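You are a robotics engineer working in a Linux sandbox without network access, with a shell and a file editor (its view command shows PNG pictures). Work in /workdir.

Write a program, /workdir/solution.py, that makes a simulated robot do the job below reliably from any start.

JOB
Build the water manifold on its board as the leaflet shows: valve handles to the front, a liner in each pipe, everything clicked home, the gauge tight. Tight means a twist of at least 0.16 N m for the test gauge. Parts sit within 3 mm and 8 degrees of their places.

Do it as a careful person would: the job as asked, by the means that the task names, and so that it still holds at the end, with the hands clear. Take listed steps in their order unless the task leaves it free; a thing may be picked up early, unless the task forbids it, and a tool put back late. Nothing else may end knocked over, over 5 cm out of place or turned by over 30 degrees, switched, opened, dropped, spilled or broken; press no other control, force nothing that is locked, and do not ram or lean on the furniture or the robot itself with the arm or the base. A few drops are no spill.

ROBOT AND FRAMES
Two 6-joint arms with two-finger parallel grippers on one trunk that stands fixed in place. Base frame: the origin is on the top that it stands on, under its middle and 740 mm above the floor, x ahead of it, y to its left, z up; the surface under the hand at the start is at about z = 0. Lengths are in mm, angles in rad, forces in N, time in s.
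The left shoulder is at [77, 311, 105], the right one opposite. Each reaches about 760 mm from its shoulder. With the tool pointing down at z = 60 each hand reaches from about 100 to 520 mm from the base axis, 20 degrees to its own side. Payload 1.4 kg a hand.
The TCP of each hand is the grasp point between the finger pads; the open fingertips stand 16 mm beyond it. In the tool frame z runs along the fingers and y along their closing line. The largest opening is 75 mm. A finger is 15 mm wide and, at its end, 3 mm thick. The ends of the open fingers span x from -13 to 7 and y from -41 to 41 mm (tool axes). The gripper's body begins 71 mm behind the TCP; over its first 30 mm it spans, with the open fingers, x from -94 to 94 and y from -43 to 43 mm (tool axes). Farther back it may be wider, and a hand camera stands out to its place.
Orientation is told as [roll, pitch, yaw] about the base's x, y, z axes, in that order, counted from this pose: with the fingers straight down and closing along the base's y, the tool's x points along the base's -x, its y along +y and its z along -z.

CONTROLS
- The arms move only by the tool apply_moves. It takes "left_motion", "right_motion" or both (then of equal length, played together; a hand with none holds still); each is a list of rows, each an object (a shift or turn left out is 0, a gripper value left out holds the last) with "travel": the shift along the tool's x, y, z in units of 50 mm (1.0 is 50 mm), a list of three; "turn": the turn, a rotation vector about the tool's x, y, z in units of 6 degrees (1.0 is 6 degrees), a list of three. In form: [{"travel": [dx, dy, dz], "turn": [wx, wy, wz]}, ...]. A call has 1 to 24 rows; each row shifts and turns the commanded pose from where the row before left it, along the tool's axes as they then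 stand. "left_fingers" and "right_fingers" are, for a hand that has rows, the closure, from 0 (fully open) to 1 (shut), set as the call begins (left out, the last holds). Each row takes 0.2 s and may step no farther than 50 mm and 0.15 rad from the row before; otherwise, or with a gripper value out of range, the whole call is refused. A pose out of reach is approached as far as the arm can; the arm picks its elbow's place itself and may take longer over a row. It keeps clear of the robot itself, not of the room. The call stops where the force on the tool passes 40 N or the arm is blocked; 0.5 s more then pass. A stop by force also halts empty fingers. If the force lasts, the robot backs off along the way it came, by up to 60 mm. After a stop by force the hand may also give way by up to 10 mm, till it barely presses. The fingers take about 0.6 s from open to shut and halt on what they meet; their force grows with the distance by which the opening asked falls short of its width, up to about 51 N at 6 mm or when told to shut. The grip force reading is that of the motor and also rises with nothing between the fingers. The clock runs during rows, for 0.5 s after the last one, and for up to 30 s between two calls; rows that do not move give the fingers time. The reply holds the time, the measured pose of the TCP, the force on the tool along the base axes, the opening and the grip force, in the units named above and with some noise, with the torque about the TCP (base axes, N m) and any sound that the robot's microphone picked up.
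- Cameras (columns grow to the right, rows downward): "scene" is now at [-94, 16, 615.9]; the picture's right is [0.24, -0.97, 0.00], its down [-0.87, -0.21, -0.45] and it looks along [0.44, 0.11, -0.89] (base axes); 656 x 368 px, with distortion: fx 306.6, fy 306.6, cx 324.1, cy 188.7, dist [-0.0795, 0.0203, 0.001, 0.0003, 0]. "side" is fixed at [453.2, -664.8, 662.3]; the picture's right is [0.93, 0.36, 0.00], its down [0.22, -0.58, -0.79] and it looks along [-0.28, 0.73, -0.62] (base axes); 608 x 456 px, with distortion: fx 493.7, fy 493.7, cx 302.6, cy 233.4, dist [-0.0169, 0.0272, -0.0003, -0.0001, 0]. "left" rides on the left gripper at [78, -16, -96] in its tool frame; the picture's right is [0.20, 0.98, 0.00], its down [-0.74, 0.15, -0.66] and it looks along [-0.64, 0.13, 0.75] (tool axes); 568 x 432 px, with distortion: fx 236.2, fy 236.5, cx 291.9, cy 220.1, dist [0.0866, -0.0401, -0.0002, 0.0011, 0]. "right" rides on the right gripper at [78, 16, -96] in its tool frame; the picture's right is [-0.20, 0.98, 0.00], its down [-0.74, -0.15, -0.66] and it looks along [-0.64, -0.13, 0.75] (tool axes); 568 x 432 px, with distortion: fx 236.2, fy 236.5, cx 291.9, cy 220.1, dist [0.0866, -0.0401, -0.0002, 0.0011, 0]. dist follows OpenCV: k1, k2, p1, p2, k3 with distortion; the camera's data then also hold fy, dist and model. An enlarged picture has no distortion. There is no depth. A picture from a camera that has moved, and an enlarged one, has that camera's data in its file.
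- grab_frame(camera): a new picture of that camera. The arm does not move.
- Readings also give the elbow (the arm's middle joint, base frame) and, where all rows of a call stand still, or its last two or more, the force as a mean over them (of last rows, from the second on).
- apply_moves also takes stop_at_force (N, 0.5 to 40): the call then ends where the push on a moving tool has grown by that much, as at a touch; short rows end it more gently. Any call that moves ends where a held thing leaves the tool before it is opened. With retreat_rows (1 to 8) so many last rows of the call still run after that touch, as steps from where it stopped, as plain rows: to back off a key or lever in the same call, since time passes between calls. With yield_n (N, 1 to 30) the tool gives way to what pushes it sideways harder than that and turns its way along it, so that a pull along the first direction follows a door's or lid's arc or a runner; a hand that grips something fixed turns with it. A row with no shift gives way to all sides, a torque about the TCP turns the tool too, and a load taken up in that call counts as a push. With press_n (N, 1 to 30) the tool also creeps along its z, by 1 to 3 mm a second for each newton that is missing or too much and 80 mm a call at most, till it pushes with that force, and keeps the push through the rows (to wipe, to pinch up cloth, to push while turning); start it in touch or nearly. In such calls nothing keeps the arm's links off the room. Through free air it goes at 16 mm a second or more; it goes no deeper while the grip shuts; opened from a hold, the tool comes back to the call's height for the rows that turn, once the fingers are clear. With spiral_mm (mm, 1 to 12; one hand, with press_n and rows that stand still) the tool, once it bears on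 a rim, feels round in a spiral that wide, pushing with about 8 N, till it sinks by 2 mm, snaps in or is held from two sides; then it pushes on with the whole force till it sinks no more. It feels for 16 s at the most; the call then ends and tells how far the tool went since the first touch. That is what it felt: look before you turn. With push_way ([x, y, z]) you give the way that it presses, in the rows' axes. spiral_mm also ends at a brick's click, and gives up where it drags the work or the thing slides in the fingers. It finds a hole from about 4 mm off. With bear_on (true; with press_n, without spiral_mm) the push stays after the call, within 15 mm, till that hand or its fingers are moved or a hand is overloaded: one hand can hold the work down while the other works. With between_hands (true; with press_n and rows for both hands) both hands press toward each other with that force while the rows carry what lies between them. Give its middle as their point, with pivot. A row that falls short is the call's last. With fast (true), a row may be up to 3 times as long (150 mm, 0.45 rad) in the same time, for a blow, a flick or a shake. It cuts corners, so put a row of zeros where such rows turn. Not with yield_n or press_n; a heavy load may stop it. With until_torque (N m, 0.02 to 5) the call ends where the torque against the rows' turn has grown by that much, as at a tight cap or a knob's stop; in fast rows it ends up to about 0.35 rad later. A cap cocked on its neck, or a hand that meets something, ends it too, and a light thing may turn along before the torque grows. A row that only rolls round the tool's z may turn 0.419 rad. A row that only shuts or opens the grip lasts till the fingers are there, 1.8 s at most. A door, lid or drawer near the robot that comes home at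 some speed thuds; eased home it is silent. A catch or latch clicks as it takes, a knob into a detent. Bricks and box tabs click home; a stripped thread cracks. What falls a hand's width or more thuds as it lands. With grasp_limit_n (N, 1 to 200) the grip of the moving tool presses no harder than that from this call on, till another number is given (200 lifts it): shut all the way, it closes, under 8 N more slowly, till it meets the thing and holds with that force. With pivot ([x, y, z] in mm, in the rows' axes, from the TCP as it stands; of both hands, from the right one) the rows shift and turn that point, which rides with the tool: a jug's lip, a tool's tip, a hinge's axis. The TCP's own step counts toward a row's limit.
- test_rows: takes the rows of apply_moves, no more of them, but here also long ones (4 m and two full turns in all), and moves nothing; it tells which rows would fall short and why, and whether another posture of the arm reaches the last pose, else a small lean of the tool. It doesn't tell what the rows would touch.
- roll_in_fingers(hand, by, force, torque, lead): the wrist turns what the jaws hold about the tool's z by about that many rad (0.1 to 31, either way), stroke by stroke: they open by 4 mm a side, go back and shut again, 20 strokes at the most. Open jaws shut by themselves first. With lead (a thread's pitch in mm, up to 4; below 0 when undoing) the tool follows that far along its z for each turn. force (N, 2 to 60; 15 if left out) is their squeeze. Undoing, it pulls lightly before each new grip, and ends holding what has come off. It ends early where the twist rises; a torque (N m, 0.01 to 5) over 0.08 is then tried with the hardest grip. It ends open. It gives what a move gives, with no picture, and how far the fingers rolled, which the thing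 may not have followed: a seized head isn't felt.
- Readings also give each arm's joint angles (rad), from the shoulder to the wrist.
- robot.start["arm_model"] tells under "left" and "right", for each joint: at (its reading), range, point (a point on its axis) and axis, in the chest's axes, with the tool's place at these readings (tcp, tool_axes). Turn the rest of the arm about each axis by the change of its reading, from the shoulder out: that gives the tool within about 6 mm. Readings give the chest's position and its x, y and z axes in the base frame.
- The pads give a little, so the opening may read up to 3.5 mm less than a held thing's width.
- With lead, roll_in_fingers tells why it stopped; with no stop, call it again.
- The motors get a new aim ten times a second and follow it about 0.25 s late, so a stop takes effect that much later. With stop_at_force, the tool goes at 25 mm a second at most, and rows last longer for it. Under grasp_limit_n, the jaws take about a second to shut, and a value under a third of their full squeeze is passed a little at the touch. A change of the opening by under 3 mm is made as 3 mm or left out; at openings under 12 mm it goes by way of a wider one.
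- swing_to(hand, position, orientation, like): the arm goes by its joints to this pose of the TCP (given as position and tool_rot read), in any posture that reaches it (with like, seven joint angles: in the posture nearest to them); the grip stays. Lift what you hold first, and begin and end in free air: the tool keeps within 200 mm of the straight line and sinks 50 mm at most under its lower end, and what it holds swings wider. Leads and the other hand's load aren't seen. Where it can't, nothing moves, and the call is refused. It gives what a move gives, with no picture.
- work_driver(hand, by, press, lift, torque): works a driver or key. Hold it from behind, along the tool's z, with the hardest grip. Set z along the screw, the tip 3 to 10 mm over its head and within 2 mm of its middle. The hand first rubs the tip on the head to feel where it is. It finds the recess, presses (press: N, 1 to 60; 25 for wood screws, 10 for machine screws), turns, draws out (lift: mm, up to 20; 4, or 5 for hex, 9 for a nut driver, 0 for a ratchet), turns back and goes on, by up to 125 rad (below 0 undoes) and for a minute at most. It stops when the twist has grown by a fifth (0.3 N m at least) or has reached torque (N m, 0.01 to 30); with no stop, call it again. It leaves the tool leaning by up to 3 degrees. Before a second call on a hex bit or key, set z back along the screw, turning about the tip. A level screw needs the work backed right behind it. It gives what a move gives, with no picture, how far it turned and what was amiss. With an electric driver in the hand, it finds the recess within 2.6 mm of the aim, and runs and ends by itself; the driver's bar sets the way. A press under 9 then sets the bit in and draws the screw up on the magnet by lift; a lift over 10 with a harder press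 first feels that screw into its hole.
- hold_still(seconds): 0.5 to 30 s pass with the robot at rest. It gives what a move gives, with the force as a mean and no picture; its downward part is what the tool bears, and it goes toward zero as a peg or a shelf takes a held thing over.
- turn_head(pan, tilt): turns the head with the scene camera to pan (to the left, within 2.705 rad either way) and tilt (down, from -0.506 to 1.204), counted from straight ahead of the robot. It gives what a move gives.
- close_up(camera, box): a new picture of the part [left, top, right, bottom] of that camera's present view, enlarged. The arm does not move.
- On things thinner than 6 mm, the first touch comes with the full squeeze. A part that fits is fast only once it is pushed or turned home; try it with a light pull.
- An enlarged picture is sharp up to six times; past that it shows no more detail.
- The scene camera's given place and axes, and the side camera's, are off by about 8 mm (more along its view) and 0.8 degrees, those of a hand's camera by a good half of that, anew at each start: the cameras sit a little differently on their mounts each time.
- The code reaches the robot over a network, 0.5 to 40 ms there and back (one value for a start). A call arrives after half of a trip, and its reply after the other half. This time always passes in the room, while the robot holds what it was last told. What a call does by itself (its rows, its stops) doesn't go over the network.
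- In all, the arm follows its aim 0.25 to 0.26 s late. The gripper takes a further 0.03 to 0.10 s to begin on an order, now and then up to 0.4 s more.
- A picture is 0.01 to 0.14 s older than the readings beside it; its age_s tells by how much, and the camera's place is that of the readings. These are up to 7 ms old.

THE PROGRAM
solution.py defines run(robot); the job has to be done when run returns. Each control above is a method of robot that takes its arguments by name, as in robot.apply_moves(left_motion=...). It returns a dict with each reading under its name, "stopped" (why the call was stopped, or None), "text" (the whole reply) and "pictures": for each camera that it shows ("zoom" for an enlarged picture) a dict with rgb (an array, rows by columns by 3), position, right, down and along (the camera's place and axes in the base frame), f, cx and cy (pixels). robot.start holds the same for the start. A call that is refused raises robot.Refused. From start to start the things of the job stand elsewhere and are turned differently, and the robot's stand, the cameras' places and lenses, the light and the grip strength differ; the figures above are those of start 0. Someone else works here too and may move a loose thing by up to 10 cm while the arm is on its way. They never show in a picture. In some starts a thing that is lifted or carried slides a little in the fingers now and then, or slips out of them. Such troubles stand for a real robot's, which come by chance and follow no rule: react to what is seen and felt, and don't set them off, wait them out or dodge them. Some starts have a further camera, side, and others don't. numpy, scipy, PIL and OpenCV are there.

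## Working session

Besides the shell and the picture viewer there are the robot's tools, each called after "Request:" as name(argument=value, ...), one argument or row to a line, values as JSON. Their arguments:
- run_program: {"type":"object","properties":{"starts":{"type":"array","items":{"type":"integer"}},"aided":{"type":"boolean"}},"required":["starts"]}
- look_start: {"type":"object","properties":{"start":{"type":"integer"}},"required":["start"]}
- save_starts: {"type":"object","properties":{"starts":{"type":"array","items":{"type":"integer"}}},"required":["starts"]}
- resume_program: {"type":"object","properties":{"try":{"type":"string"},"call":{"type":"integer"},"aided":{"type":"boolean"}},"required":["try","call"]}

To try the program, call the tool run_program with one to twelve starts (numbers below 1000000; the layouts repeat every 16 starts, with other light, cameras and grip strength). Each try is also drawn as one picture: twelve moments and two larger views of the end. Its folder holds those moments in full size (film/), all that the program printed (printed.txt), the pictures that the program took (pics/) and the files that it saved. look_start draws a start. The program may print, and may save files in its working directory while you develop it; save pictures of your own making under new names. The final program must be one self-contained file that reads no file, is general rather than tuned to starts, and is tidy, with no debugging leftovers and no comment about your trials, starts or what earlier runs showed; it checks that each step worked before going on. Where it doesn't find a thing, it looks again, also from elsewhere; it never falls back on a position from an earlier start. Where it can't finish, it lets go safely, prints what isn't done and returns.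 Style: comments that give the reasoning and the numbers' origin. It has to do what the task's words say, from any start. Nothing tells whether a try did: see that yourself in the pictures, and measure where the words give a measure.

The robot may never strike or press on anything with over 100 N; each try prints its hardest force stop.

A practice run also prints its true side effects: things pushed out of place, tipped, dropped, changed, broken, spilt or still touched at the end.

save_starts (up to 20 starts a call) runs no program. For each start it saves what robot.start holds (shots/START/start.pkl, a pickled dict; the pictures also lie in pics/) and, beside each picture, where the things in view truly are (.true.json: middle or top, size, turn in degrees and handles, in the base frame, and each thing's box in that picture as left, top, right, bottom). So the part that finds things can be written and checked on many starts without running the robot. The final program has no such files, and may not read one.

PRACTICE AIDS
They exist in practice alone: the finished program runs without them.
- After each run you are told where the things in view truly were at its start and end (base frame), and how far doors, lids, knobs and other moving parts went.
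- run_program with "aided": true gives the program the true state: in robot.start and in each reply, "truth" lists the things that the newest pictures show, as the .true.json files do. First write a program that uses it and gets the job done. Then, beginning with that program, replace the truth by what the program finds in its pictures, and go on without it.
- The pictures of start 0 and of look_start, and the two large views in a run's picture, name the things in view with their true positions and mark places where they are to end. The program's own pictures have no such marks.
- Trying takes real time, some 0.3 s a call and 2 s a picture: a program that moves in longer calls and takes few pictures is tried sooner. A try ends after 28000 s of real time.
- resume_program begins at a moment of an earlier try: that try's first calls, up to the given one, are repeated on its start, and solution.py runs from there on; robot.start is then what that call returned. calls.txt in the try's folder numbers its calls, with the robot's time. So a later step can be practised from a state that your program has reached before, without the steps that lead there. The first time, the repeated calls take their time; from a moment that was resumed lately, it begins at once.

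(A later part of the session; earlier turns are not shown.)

```bash
cd /workdir && ls -la . src dev runs && wc -l src/*.py && cat mk.sh
```

```text
.:
total 152
drwxr-xr-x 11 agent agent  4096 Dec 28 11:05 .
drwxr-xr-x 22 root  root   4096 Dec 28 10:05 ..
drwxr-xr-x  2 agent agent  4096 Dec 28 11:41 __pycache__
drwxr-xr-x  2 agent agent  4096 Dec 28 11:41 dev
drwxr-xr-x  2 agent agent  4096 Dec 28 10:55 exp
-rw-r--r--  1 agent agent  1075 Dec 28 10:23 kin.py
-rwxr-xr-x  1 agent agent   250 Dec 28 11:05 mk.sh
-rw-r--r--  1 agent agent   636 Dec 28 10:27 mont.py
-rw-r--r--  1 agent agent     0 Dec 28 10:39 out.txt
drwxr-xr-x  2 agent agent  4096 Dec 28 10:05 pics
drwxr-xr-x 14 agent agent  4096 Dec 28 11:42 runs
drwxr-xr-x 18 agent agent  4096 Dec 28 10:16 shots
-rw-r--r--  1 agent agent 89974 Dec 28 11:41 solution.py
drwxr-xr-x  2 agent agent  4096 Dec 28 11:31 src
drwxr-xr-x  3 agent agent  4096 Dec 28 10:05 start0
-rw-r--r--  1 agent agent   245 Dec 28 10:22 tl.py
drwxr-xr-x  3 agent agent  4096 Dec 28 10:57 view

dev:
total 36356
drwxr-xr-x  2 agent agent     4096 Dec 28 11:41 .
drwxr-xr-x 11 agent agent     4096 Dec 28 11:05 ..
-rw-r--r--  1 agent agent     7841 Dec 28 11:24 armerr.pkl
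-rw-r--r--  1 agent agent     5836 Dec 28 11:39 calib.py
-rw-r--r--  1 agent agent  9623608 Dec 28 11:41 calib_draw.pkl
-rw-r--r--  1 agent agent    18595 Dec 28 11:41 calib_out.pkl
-rw-r--r--  1 agent agent      847 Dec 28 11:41 calib_par.py
-rw-r--r--  1 agent agent      337 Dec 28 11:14 cd.py
-rw-r--r--  1 agent agent     5208 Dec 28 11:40 harness.py
-rw-r--r--  1 agent agent     2892 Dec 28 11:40 lib.py
-rw-r--r--  1 agent agent      998 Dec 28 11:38 show.py
-rw-r--r--  1 agent agent      651 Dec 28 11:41 snap.py
-rw-r--r--  1 agent agent 18120799 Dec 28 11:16 snaps1.pkl
-rw-r--r--  1 agent agent  9347569 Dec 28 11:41 snaps2.pkl
-rw-r--r--  1 agent agent     1363 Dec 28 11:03 t1.py
-rw-r--r--  1 agent agent      636 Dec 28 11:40 t10.py
-rw-r--r--  1 agent agent     1408 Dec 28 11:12 t2.py
-rw-r--r--  1 agent agent     2120 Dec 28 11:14 t3.py
-rw-r--r--  1 agent agent     1370 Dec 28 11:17 t4.py
-rw-r--r--  1 agent agent     1678 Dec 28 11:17 t5.py
-rw-r--r--  1 agent agent     1434 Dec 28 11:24 t6.py
-rw-r--r--  1 agent agent     1921 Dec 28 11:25 t7.py
-rw-r--r--  1 agent agent     1655 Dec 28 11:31 t8.py
-rw-r--r--  1 agent agent     2400 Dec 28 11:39 t9.py
-rw-r--r--  1 agent agent     1420 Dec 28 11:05 x1.py
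-rw-r--r--  1 agent agent     1269 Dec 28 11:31 x2.py
-rw-r--r--  1 agent agent     2248 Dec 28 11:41 x3.py

runs:
total 56
drwxr-xr-x 14 agent agent 4096 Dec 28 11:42 .
drwxr-xr-x 11 agent agent 4096 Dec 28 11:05 ..
drwxr-xr-x  4 agent agent 4096 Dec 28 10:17 002_start0
drwxr-xr-x  4 agent agent 4096 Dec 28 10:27 003_start0
drwxr-xr-x  4 agent agent 4096 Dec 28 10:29 004_start0
drwxr-xr-x  4 agent agent 4096 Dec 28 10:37 005_start0
drwxr-xr-x  4 agent agent 4096 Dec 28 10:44 006_start0
drwxr-xr-x  4 agent agent 4096 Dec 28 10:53 007_start0
drwxr-xr-x  4 agent agent 4096 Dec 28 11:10 008_start0
drwxr-xr-x  4 agent agent 4096 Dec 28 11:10 008_start10
drwxr-xr-x  4 agent agent 4096 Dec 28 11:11 008_start14
drwxr-xr-x  4 agent agent 4096 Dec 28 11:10 008_start2
drwxr-xr-x  4 agent agent 4096 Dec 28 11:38 009_start0
drwxr-xr-x  4 agent agent 4096 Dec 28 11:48 010_start0

src:
total 104
drwxr-xr-x  2 agent agent  4096 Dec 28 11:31 .
drwxr-xr-x 11 agent agent  4096 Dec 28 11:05 ..
-rw-r--r--  1 agent agent  9914 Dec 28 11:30 a_geo.py
-rw-r--r--  1 agent agent  8162 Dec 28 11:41 b_models.py
-rw-r--r--  1 agent agent  4301 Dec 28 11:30 c_kin.py
-rw-r--r--  1 agent agent 23629 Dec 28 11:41 d_see.py
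-rw-r--r--  1 agent agent  6393 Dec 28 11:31 e_room.py
-rw-r--r--  1 agent agent  7783 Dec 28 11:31 f_rig.py
-rw-r--r--  1 agent agent 10230 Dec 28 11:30 g_find.py
-rw-r--r--  1 agent agent  6194 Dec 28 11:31 h_plan.py
-rw-r--r--  1 agent agent  5912 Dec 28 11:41 i_job.py
  249 src/a_geo.py
  207 src/b_models.py
   90 src/c_kin.py
  430 src/d_see.py
  115 src/e_room.py
  143 src/f_rig.py
  202 src/g_find.py
  112 src/h_plan.py
  120 src/i_job.py
 1668 total
#!/bin/bash
# mk.sh [dev file]: builds solution.py; with a dev file the harness is appended
cd /workdir; if [ -n "$1" ]; then cat src/*.py dev/harness.py dev/$1.py > solution.py; else cat src/*.py > solution.py; fi; python3 -m py_compile solution.py
```

```bash
cd /workdir && cat src/a_geo.py src/b_models.py src/c_kin.py
```

```text
"""Builds the water manifold of the leaflet with two soft arms.

The arms' readings are off by more than the parts' fits allow, so every move that matters is
aimed by sight. One Kalman filter holds the poses of all things together with the errors of the
arms and of the camera mounts; each picture refines it by matching the edges of simple models.
Lengths are in mm, angles in rad, forces in N.
"""
from collections import namedtuple

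import cv2
import numpy as np
from scipy.sparse.csgraph import dijkstra
from scipy.spatial import ConvexHull

UP = np.array([0.0, 0.0, 1.0])
DEG = np.pi / 180


class Trouble(Exception):
    """A step that cannot be finished."""


# ---------------------------------------------------------------------------------------------
# Poses, as 4 x 4 matrices
# ---------------------------------------------------------------------------------------------

def spin(axis, angle):
    """Rotation about the x (0), y (1) or z (2) axis; an array of angles gives a stack."""
    angle = np.asarray(angle, float)
    i, j = (axis + 1) % 3, (axis + 2) % 3
    pose = np.zeros(angle.shape + (4, 4))
    pose[..., axis, axis] = pose[..., 3, 3] = 1
    pose[..., i, i] = pose[..., j, j] = np.cos(angle)
    pose[..., j, i] = np.sin(angle)
    pose[..., i, j] = -np.sin(angle)
    return pose


def shift(x=0.0, y=0.0, z=0.0):
    """Translation; arrays give a stack."""
    offset = np.stack(np.broadcast_arrays(x, y, z), -1)
    pose = np.zeros(offset.shape[:-1] + (4, 4)) + np.eye(4)
    pose[..., :3, 3] = offset
    return pose


def nudge(six):
    """The pose given by a shift and a rotation vector."""
    pose = shift(*six[:3])
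    pose[:3, :3] = cv2.Rodrigues(np.array(six[3:], float))[0]
    return pose


def as_six(pose):
    """The inverse of nudge, exact also for the smallest turns."""
    rot = pose[:3, :3]
    half = np.array([rot[2, 1] - rot[1, 2], rot[0, 2] - rot[2, 0], rot[1, 0] - rot[0, 1]]) / 2
    turn = half if np.trace(rot) > 2.9999 else cv2.Rodrigues(np.ascontiguousarray(rot))[0][:, 0]
    return np.r_[pose[:3, 3], turn]


def inverse(pose):
    back = np.zeros_like(pose)
    back[..., :3, :3] = np.swapaxes(pose[..., :3, :3], -1, -2)
    back[..., :3, 3:] = -back[..., :3, :3] @ pose[..., :3, 3:]
    back[..., 3, 3] = 1
    return back


def carry(pose, points):
    """Points (n, 3) taken along by a pose or by a stack of poses."""
    return points @ np.swapaxes(pose[..., :3, :3], -1, -2) + pose[..., None, :3, 3]


def twist_map(pose):
    """Turns a small move in the pose's own axes into the same move about the base's origin."""
    rot = pose[:3, :3]
    out = np.zeros((6, 6))
    out[:3, :3] = out[3:, 3:] = rot
    out[:3, 3:] = np.cross(pose[:3, 3], rot.T).T
    return out


def length(vectors):
    return np.linalg.norm(vectors, axis=-1)


def unit(vectors):
    return vectors / np.maximum(length(vectors), 1e-9)[..., None]


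def wrap(angle):
    return (angle + np.pi) % (2 * np.pi) - np.pi


def heading(pose):
    return np.arctan2(pose[1, 0], pose[0, 0])


def lean(pose):
    """Angle between a pose's z axis and the vertical."""
    return np.arccos(np.clip(pose[2, 2], -1, 1))


# ---------------------------------------------------------------------------------------------
# Shapes: convex solids that hide and obstruct, edges to match, and spots of known colour
# ---------------------------------------------------------------------------------------------

class Solid:
    def __init__(self, corners):
        hull = ConvexHull(corners)
        self.corners = hull.points[hull.vertices]
        self.faces = hull.points[hull.simplices]
        self.planes = np.unique(hull.equations.round(4), axis=0)
        self.centre = (self.corners.min(0) + self.corners.max(0)) / 2
        self.radius = length(self.corners - self.centre).max()

    def hides(self, eye, points, grow):
        """Which sight lines from the eye to the points pass through the solid, grown by so much."""
        rays = unit(points - eye)
        along = rays @ (self.centre - eye)
        aside = np.sum((self.centre - eye) ** 2) - along ** 2
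        near = np.flatnonzero(aside < (self.radius + 2 * abs(grow)) ** 2)
        hidden = np.zeros(len(points), bool)
        if len(near):
            first = self.planes[:, :3] @ eye + self.planes[:, 3] - grow
            last = points[near] @ self.planes[:, :3].T + self.planes[:, 3] - grow
            cut = first / (first - last + 1e-9)
            enter = np.where(first > 0, np.where(last > 0, 2, cut), 0).max(1)
            leave = np.where(last > 0, cut, 1).min(1, where=first <= 0, initial=1)
            hidden[near] = enter < leave
        return hidden

    def skin(self, spacing):
        """Points all over the surface, about so far apart."""
        points = [self.corners]
        for a, b, c in self.faces:
            n = int(length(np.array([b - a, c - a, c - b])).max() / spacing * 1.5) + 1
            i, j = np.array([(i, j) for i in range(n + 1) for j in range(n + 1 - i)]).T / n
            points.append(a + np.outer(i, b - a) + np.outer(j, c - a))
        points = np.vstack(points)
        return points[np.unique(np.floor(points / spacing), axis=0, return_index=True)[1]]


class Shape:
    """A thing's model in its own frame, with its edges sampled `step` apart."""

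    def __init__(self, step):
        self.step = step
        self.solids = []
        self.edges = np.zeros((0, 7))   # point, direction, number of the edge
        self.flanks = np.zeros((0, 6))  # point on a round solid's axis, radius, slope, number
        self.spots = np.zeros((0, 4))   # point, number of the colour
        self.count = 0
        self.skins = {}

    def solid(self, corners):
        self.solids.append(Solid(np.array(corners, float)))

    def box(self, xs, ys, zs):
        self.solid([(x, y, z) for x in xs for y in ys for z in zs])

    def edge(self, points, directions):
        rows = np.c_[points, directions, np.full(len(points), self.count)]
        self.edges = np.vstack([self.edges, rows])
        self.count += 1

    def lines(self, *corners):
        corners = np.array(corners, float)
        for a, b in zip(corners, corners[1:]):
            n = max(2, int(length(b - a) / self.step))
            self.edge(a + np.outer((np.arange(n) + 1) / (n + 1), b - a), [unit(b - a)] * n)

    def ring(self, radius, z, at=(0, 0)):
        round_ = circle(max(10, int(2 * np.pi * radius / self.step)))
        self.edge(radius * round_ + [*at, z], np.cross(UP, round_))

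    def frame(self, xs, ys, z):
        self.lines(*[(xs[i], ys[j], z) for i, j in ((0, 0), (1, 0), (1, 1), (0, 1), (0, 0))])

    def paint(self, colour, points):
        rows = np.c_[points, np.full(len(points), list(COLOURS).index(colour))]
        self.spots = np.vstack([self.spots, rows])

    def patch(self, colour, xs, ys, zs, counts):
        """Spots spread over a rectangle: so many along each axis."""
        axes = [lo + (hi - lo) * (np.arange(n) + 0.5) / n for (lo, hi), n in zip((xs, ys, zs), counts)]
        self.paint(colour, np.stack(np.meshgrid(*axes), -1).reshape(-1, 3))

    def block(self, xs, ys, zs, foot=True):
        """A box with its edges, those round its foot unless they are known not to show."""
        self.box(xs, ys, zs)
        for z in zs[0 if foot else 1:]:
            self.frame(xs, ys, z)
        for x in xs:
            for y in ys:
                self.lines((x, y, zs[0]), (x, y, zs[1]))

    def tube(self, radius, zs, colour=None, at=(0, 0), top_radius=None):
        """An upright cylinder or cone, whose outline depends on where it is seen from."""
        slope = ((top_radius or radius) - radius) / (zs[1] - zs[0])
        self.solid(np.vstack([(radius + slope * (z - zs[0])) * circle(12) + [*at, z] for z in zs]))
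        n = max(2, int((zs[1] - zs[0]) / self.step))
        z = np.linspace(*zs, n + 2)[1:-1]
        rows = [(*at, h, radius + slope * (h - zs[0]), slope, self.count) for h in z]
        self.flanks = np.vstack([self.flanks, rows])
        self.count += 2
        if colour:
            for h in np.linspace(*zs, int((zs[1] - zs[0]) / 12) + 3)[1:-1]:
                self.paint(colour, (radius + slope * (h - zs[0])) * circle(8) + [*at, h])

    def hides(self, eye, points, grow):
        hidden = np.zeros(len(points), bool)
        for solid in self.solids:
            hidden |= solid.hides(eye, points, grow)
        return hidden

    def seen_from(self, eye):
        """The edge samples and the spots that the shape itself does not hide from the eye."""
        axis, (radius, slope, number) = self.flanks[:, :3], self.flanks[:, 3:].T
        sight = eye - axis
        cosine = (radius + slope * sight[:, 2]) / np.maximum(length(sight[:, :2]), 1e-6)
        edges = [self.edges]
        for side in (0, 1):
            angle = np.arctan2(sight[:, 1], sight[:, 0]) + (2 * side - 1) * np.arccos(np.clip(cosine, -1, 1))
            out = np.c_[np.cos(angle), np.sin(angle), 0 * angle]
            rows = np.c_[axis + radius[:, None] * out, unit(slope[:, None] * out + UP), number + side]
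            edges.append(rows[abs(cosine) < 1])
        edges = np.vstack(edges)
        # The solids are shrunk a little, so that they do not hide what lies on their own faces.
        hidden = self.hides(eye, np.vstack([edges[:, :3], self.spots[:, :3]]), -0.15)
        return edges[~hidden[:len(edges)]], self.spots[~hidden[len(edges):]]

    def corners(self):
        return np.vstack([solid.corners for solid in self.solids])

    def middle(self):
        return (self.corners().min(0) + self.corners().max(0)) / 2

    def skin(self, spacing):
        if spacing not in self.skins:
            self.skins[spacing] = np.vstack([solid.skin(spacing) for solid in self.solids])
        return self.skins[spacing]


def circle(n):
    angle = (np.arange(n) + 0.5) * 2 * np.pi / n
    return np.c_[np.cos(angle), np.sin(angle), np.zeros(n)]


# ---------------------------------------------------------------------------------------------
# The things of the job. Sizes were measured in enlarged pictures from several sides. A thing's
# origin lies under its middle, z up, as it stands on the table.
# ---------------------------------------------------------------------------------------------

# Ranges of hue (degrees), saturation and brightness (the table's being 1) after white balance.
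COLOURS = {
    'red': ((-14, 9), (0.55, 1.0), (0.5, 9)),
    'blue': ((200, 236), (0.42, 1.0), (0.4, 9)),
    'white': (None, (0.0, 0.2), (1.15, 9)),
    'orange': ((14, 30), (0.6, 1.0), (0.85, 9)),
    'brass': ((31, 52), (0.6, 1.0), (0.25, 2.2)),
    'wood': ((22, 44), (0.22, 0.55), (0.8, 9)),
    'brown': ((8, 28), (0.35, 0.7), (0.35, 1.5)),
    'cream': ((25, 65), (0.08, 0.35), (1.1, 9)),
    'black': (None, (0.0, 0.3), (0.0, 0.7)),
}
OUTLETS = ('red', 'blue', 'white', 'orange')    # from the gauge's end, as on the leaflet
STUB_Y = dict(zip(OUTLETS, (52.1, -4.1, -60.3, -116.5)))
PORT_Y, PORT_TOP, STUB_TOP = 112.3, 38.6, 51.0
PIN_X, PIN_Y, PIN_TOP = 22.0, 163.5, 66.0
BOARD_TOP, CRADLE_FLOOR, CRADLE_TOP = 18.0, 30.0, 55.6
RACK_HOLES = (63.0, 21.0, -21.0, -63.0)
GAUGE_REST, PIPE_REST, LINER_REST = 8.0, 6.0, 8.0     # heights of their feet in holder and racks


def board_shape():
    shape = Shape(4)
    shape.block((-55, 55), (-200, 200), (0, BOARD_TOP), foot=False)
    shape.patch('wood', (-25, 55), (-145, 145), (BOARD_TOP, BOARD_TOP), (3, 8, 1))
    for colour, y in STUB_Y.items():
        shape.frame((-47.1, -32.1), (y - 15, y + 15), BOARD_TOP)
        if colour != 'white':
            shape.patch(colour, (-46, -33), (y - 14, y + 14), (BOARD_TOP, BOARD_TOP), (2, 3, 1))
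    shape.frame((-46.3, -31.2), (86.2, 138.4), BOARD_TOP)
    for end in (-1, 1):
        ys = sorted((150.7 * end, 181.6 * end))
        shape.box((-13.5, 13.5), ys, (BOARD_TOP, CRADLE_FLOOR))
        shape.box((-13.5, 13.5), (176 * end, 181.6 * end), (BOARD_TOP, CRADLE_TOP))
        for side in (-1, 1):
            xs = sorted((13.5 * side, 31 * side))
            shape.block(xs, ys, (BOARD_TOP, CRADLE_TOP))
            shape.patch('black', xs, ys, (CRADLE_TOP, CRADLE_TOP), (2, 2, 1))
            shape.tube(3.01, (CRADLE_TOP, PIN_TOP), at=(PIN_X * side, PIN_Y * end))
            shape.ring(2.9, PIN_TOP, (PIN_X * side, PIN_Y * end))
            shape.ring(3.7, BOARD_TOP, (43 * side, 186.7 * end))
    return shape


def bar_shape():
    shape = Shape(3)
    shape.block((-13, 13), (-175, 175), (0, 23.8))
    shape.patch('brass', (-13, 13), (-175, 175), (25, 25), (2, 14, 1))
    for y in STUB_Y.values():
        shape.tube(7.9, (30, STUB_TOP), at=(0, y))
        shape.ring(7.9, STUB_TOP, (0, y))
        shape.ring(5.85, STUB_TOP, (0, y))
        shape.paint('black', 2.5 * circle(3) + [0, y, STUB_TOP])
    shape.tube(11.5, (25, PORT_TOP), at=(0, PORT_Y))
    shape.ring(11.5, PORT_TOP, (0, PORT_Y))
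    shape.ring(6.5, PORT_TOP, (0, PORT_Y))
    return shape


def clamp_shape():
    shape = Shape(2)
    shape.block((-30, 30), (-12, 12), (0, 13.8))
    shape.box((-13, 13), (-7, 7), (13.8, 18))
    shape.patch('black', (-30, 30), (-12, 12), (13.8, 13.8), (8, 4, 1))
    for side in (-1, 1):
        shape.ring(3.2, 13.8, (PIN_X * side, 0))
    return shape


def gauge_shape():
    shape = Shape(2.5)
    shape.tube(6.5, (0, 23.5))
    shape.tube(25, (23.5, 44))
    shape.ring(25, 23.5)
    shape.ring(22.5, 45)
    shape.paint('white', np.vstack([radius * circle(10) + [0, 0, 45] for radius in (8, 15)]))
    return shape


def holder_shape():
    shape = Shape(3)
    shape.block((-25, 25), (-25, 25), (0, 22))
    return shape


def valve_shape(colour):
    """Its handle points along -x."""
    shape = Shape(1.8)
    shape.tube(12.9, (0, 17), 'brass')
    shape.tube(12.3, (17, 43))
    shape.tube(12.9, (43, 57.2), 'brass')
    shape.tube(13.3, (57.2, 66), colour)
    for radius, z in ((13.3, 57.2), (13.3, 66), (9, 66)):
        shape.ring(radius, z)
    shape.paint(colour, 11.2 * circle(10) + [0, 0, 66])
    # The handle is a plate with round edges.
    shape.box((-22 - 3.1, -22 + 3.1), (-4.7, 4.7), (24, 60))
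    for y in (-4.7, 4.7):
        shape.tube(2.9, (24, 60), at=(-22, y))
    for x in (-25.1, -18.9):
        shape.patch(colour, (x, x), (-6, 6), (34, 60), (1, 3, 4))
    shape.patch(colour, (-22, -22), (-6, 6), (60, 60), (1, 3, 1))
    return shape


def pipe_shape(colour):
    shape = Shape(1.8)
    shape.tube(7.9, (0, 84), colour)
    for radius, z in ((7.9, 0), (7.9, 84), (6, 84)):
        shape.ring(radius, z)
    return shape


def liner_shape():
    shape = Shape(1.2)
    shape.tube(5.87, (0, 18.5), 'cream')
    shape.tube(7.6, (18.5, 20))
    for radius, z in ((5.87, 0), (7.6, 20), (4.5, 20)):
        shape.ring(radius, z)
    shape.paint('cream', 6 * circle(8) + [0, 0, 20])
    return shape


def cap_shape(colour):
    shape = Shape(1.6)
    shape.tube(13, (0, 26.8), colour)
    shape.tube(13, (26.8, 31), top_radius=9.9)
    for radius, z in ((13, 5), (13, 26.8), (9.9, 31)):
        shape.ring(radius, z)
    shape.paint(colour, 6 * circle(8) + [0, 0, 31])
    return shape


def rack_shape(colour, half_width, top):
    shape = Shape(4)
    shape.block((-half_width, half_width), (-95, 95), (0, top))
    for x in (-1, 1):
        shape.patch(colour, (x * (half_width - 4),) * 2, (-95, 95), (top, top), (1, 9, 1))
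    return shape


def leaflet_shape():
    """An A3 sheet that leans back from its lower edge; the slices keep its solids close to it."""
    shape = Shape(10)
    slope = spin(1, 27.5 * DEG)
    corners = carry(slope, np.array([(0, -212, 0), (0, 212, 0), (0, 212, 300), (0, -212, 300.0)]))
    shape.lines(*corners, corners[0])
    shape.paint('white', carry(slope, np.array([(0, y, z) for y in (-207, 207) for z in range(5, 300, 29)], float)))
    shape.paint('white', carry(slope, np.array([(0, y, z) for z in (4, 296) for y in range(-180, 200, 40)], float)))
    for z in range(0, 300, 20):
        shape.solid(carry(slope, np.array([(x, y, z + h) for x in (0, 4) for y in (-212, 212) for h in (0, 20)], float)))
    return shape


# ---------------------------------------------------------------------------------------------
# The robot's own shape, from the data sheet's outlines and from pictures
# ---------------------------------------------------------------------------------------------

def finger_shape(side):
    """A finger in tool axes, with its pad in the plane y = 0."""
    shape = Shape(2.5)
    # Cross sections: z, x and y of the rear edge, and the thickness at the front edge (x = 6.5).
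    sections = ((15, -4.4, 0, 2.6), (1, -17.1, 0, 5.2), (-13, -28, 0.9, 7.7), (-41, -55.3, 2.7, 19.5), (-71, -88, 5, 20))
    for pair in zip(sections, sections[1:]):
        shape.solid([(x, side * y, z) for z, rear, inner, thick in pair
                     for x, y in ((6.5, 0), (6.5, thick), (rear, inner), (rear, thick))])
    shape.lines((6.5, 3.1 * side, 13), (6.5, 7.7 * side, -13), (6.5, 19.5 * side, -41))
    shape.lines((-6.2, 0, 13), (-17.1, 0, 1), (-55.3, 2.7 * side, -41))
    shape.lines((-3, 0, 15), (4.5, 0, 15), (4.5, 2.5 * side, 15))
    return shape


def palm_shape():
    """The fingers' rail, the motor behind it and the wrist's housing, in tool axes."""
    shape = Shape(5)
    shape.box((-94, 8), (-58, 58), (-96, -66))
    shape.tube(32, (-195, -96), at=(-44, 0))
    return shape


def camera_shape(side):
    """The hand camera on its stalk, with room for the play in its mount."""
    shape = Shape(5)
    centre = shift(84, 17 * side, -104) @ spin(2, 0.2 * side) @ spin(1, -0.71)
    shape.solid(carry(centre, np.array([(x, y, z) for x in (-17, 17) for y in (-17, 17) for z in (-17, 17)], float)))
    shape.solid([(x, y0 + y, z0 + z) for x, y0, z0 in ((-20, 0, -125), (80, 17 * side, -104))
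                 for y in (-6, 6) for z in (-6, 6)])
    return shape


def link_shape(xs, half_width, zs):
    shape = Shape(5)
    shape.box(xs, (-half_width, half_width), zs)
    return shape


def post_shape(radius, top):
    shape = Shape(5)
    shape.tube(radius, (0, top))
    return shape


# ---------------------------------------------------------------------------------------------
# Kinematics. Link lengths and ranges are those of robot.start['arm_model'].
# ---------------------------------------------------------------------------------------------

SIDE = {'left': -1, 'right': 1}
JOINT_LOW = np.array([-2.583, -1.536, 0.035, -1.536, 0.035, -2.059])
JOINT_HIGH = np.array([3.019, 2.059, 3.054, 1.536, 3.107, 2.059])
WRIST_TO_TCP = spin(1, np.pi / 2) @ shift(44, 0, 166.3)
FOREARM, FOREARM_BEND = np.hypot(245, 60), np.arctan2(60, 245)
FINGERS_DOWN = spin(1, np.pi)
STIFFNESS = np.array([80e3, 80e3, 80e3, 10e3, 10e3, 10e3])     # N mm per rad, measured by pressing


def arm_base(hand):
    return shift(60, -300 * SIDE[hand])


def links(hand, q):
    """The frames of the six links and of the tool, for one posture or a stack of them."""
    side = SIDE[hand]
    turret = arm_base(hand) @ spin(2, side * q[..., 0])
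    upper = turret @ shift(20, 0, 105) @ spin(1, q[..., 1])
    fore = upper @ shift(0, 0, 264) @ spin(1, q[..., 2] - np.pi / 2)
    wrist = fore @ shift(245, 0, 60) @ spin(1, q[..., 3])
    fork = wrist @ shift(74) @ spin(2, side * (np.pi / 2 - q[..., 4]))
    flange = fork @ spin(0, side * q[..., 5])
    return turret, upper, fore, wrist, fork, flange, flange @ WRIST_TO_TCP


def tool_pose(hand, q):
    return links(hand, q)[-1]


def jacobian(hand, q, point=np.zeros(3)):
    """How the tool moves and turns at a point for each joint: six twists, as columns."""
    side, frames = SIDE[hand], links(hand, q)[:6]
    axes = np.stack([sign * pose[..., :3, axis] for pose, axis, sign
                     in zip(frames, (2, 1, 1, 1, 2, 0), (side, 1, 1, 1, -side, side))], -1)
    levers = point[..., None] - np.stack([pose[..., :3, 3] for pose in frames], -1)
    return np.concatenate([np.cross(axes, levers, axis=-2), axes], -2)


def give(hand, q, force):
    """How far beyond a posture the joints must be aimed for the TCP to exert a force."""
    return force @ jacobian(hand, q, tool_pose(hand, q)[..., :3, 3])[..., :3, :] / STIFFNESS


def posture(hand, pose):
    """The joint angles for a tool pose or a stack of them, elbow up; NaN beyond the arm's length."""
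    side = SIDE[hand]
    flange = inverse(arm_base(hand)) @ pose @ inverse(WRIST_TO_TCP)
    x, y, z = np.moveaxis(flange[..., :3, 3], -1, 0)
    yaw = np.arctan2(y, x)
    rot = spin(2, -yaw) @ flange
    dip = np.arctan2(-rot[..., 2, 0], rot[..., 0, 0])
    dip = wrap(dip - np.pi / 2) + np.pi / 2
    out, up = np.hypot(x, y) - 20 - 74 * np.cos(dip), z - 105 + 74 * np.sin(dip)
    cosine = (out ** 2 + up ** 2 - 264 ** 2 - FOREARM ** 2) / (2 * 264 * FOREARM)
    bend = np.arccos(np.where(abs(cosine) <= 1, cosine, np.nan))
    shoulder = np.arctan2(out, up) - np.arctan2(FOREARM * np.sin(bend), 264 + FOREARM * cosine)
    elbow = bend + FOREARM_BEND
    return np.stack([side * yaw, shoulder, elbow, dip + np.pi / 2 - shoulder - elbow,
                     np.pi / 2 - side * np.arcsin(np.clip(rot[..., 1, 0], -1, 1)),
                     side * np.arctan2(-rot[..., 1, 2], rot[..., 1, 1])], -1)


def joint_room(q):
    """How far a posture is from the nearest joint limit or from the stretched elbow."""
    room = np.minimum(np.minimum(q - JOINT_LOW, JOINT_HIGH - q).min(-1), (q[..., 2] - FOREARM_BEND) / 3)
    return np.nan_to_num(room, nan=-1.0)


def weight_torques(hand, q):
    """The joints' load (N m) from about 1 kg each at the elbow, the wrist and the palm."""
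    frames, twists = links(hand, q), jacobian(hand, q)
    torques = np.zeros(q.shape)
    for joints, pose in ((2, frames[2]), (3, frames[3]), (6, frames[6] @ shift(-44, 0, -100))):
        rise = twists[..., 2, :] + twists[..., 3, :] * pose[..., 1, 3:] - twists[..., 4, :] * pose[..., 0, 3:]
        torques[..., :joints] -= 0.01 * rise[..., :joints]
    return torques


def read_posture(reply, hand):
    """The posture from the tool's reading, which has finer steps than the joints' own."""
    roll, pitch, yaw = reply[hand + '_tool_rot']
    pose = shift(*reply[hand + '_position']) @ spin(2, yaw) @ spin(1, pitch) @ spin(0, roll) @ FINGERS_DOWN
    fine, coarse = posture(hand, pose), np.delete(reply[hand + '_joint angles'], 2)
    return fine if np.all(abs(fine - coarse) < 0.02) else coarse
```

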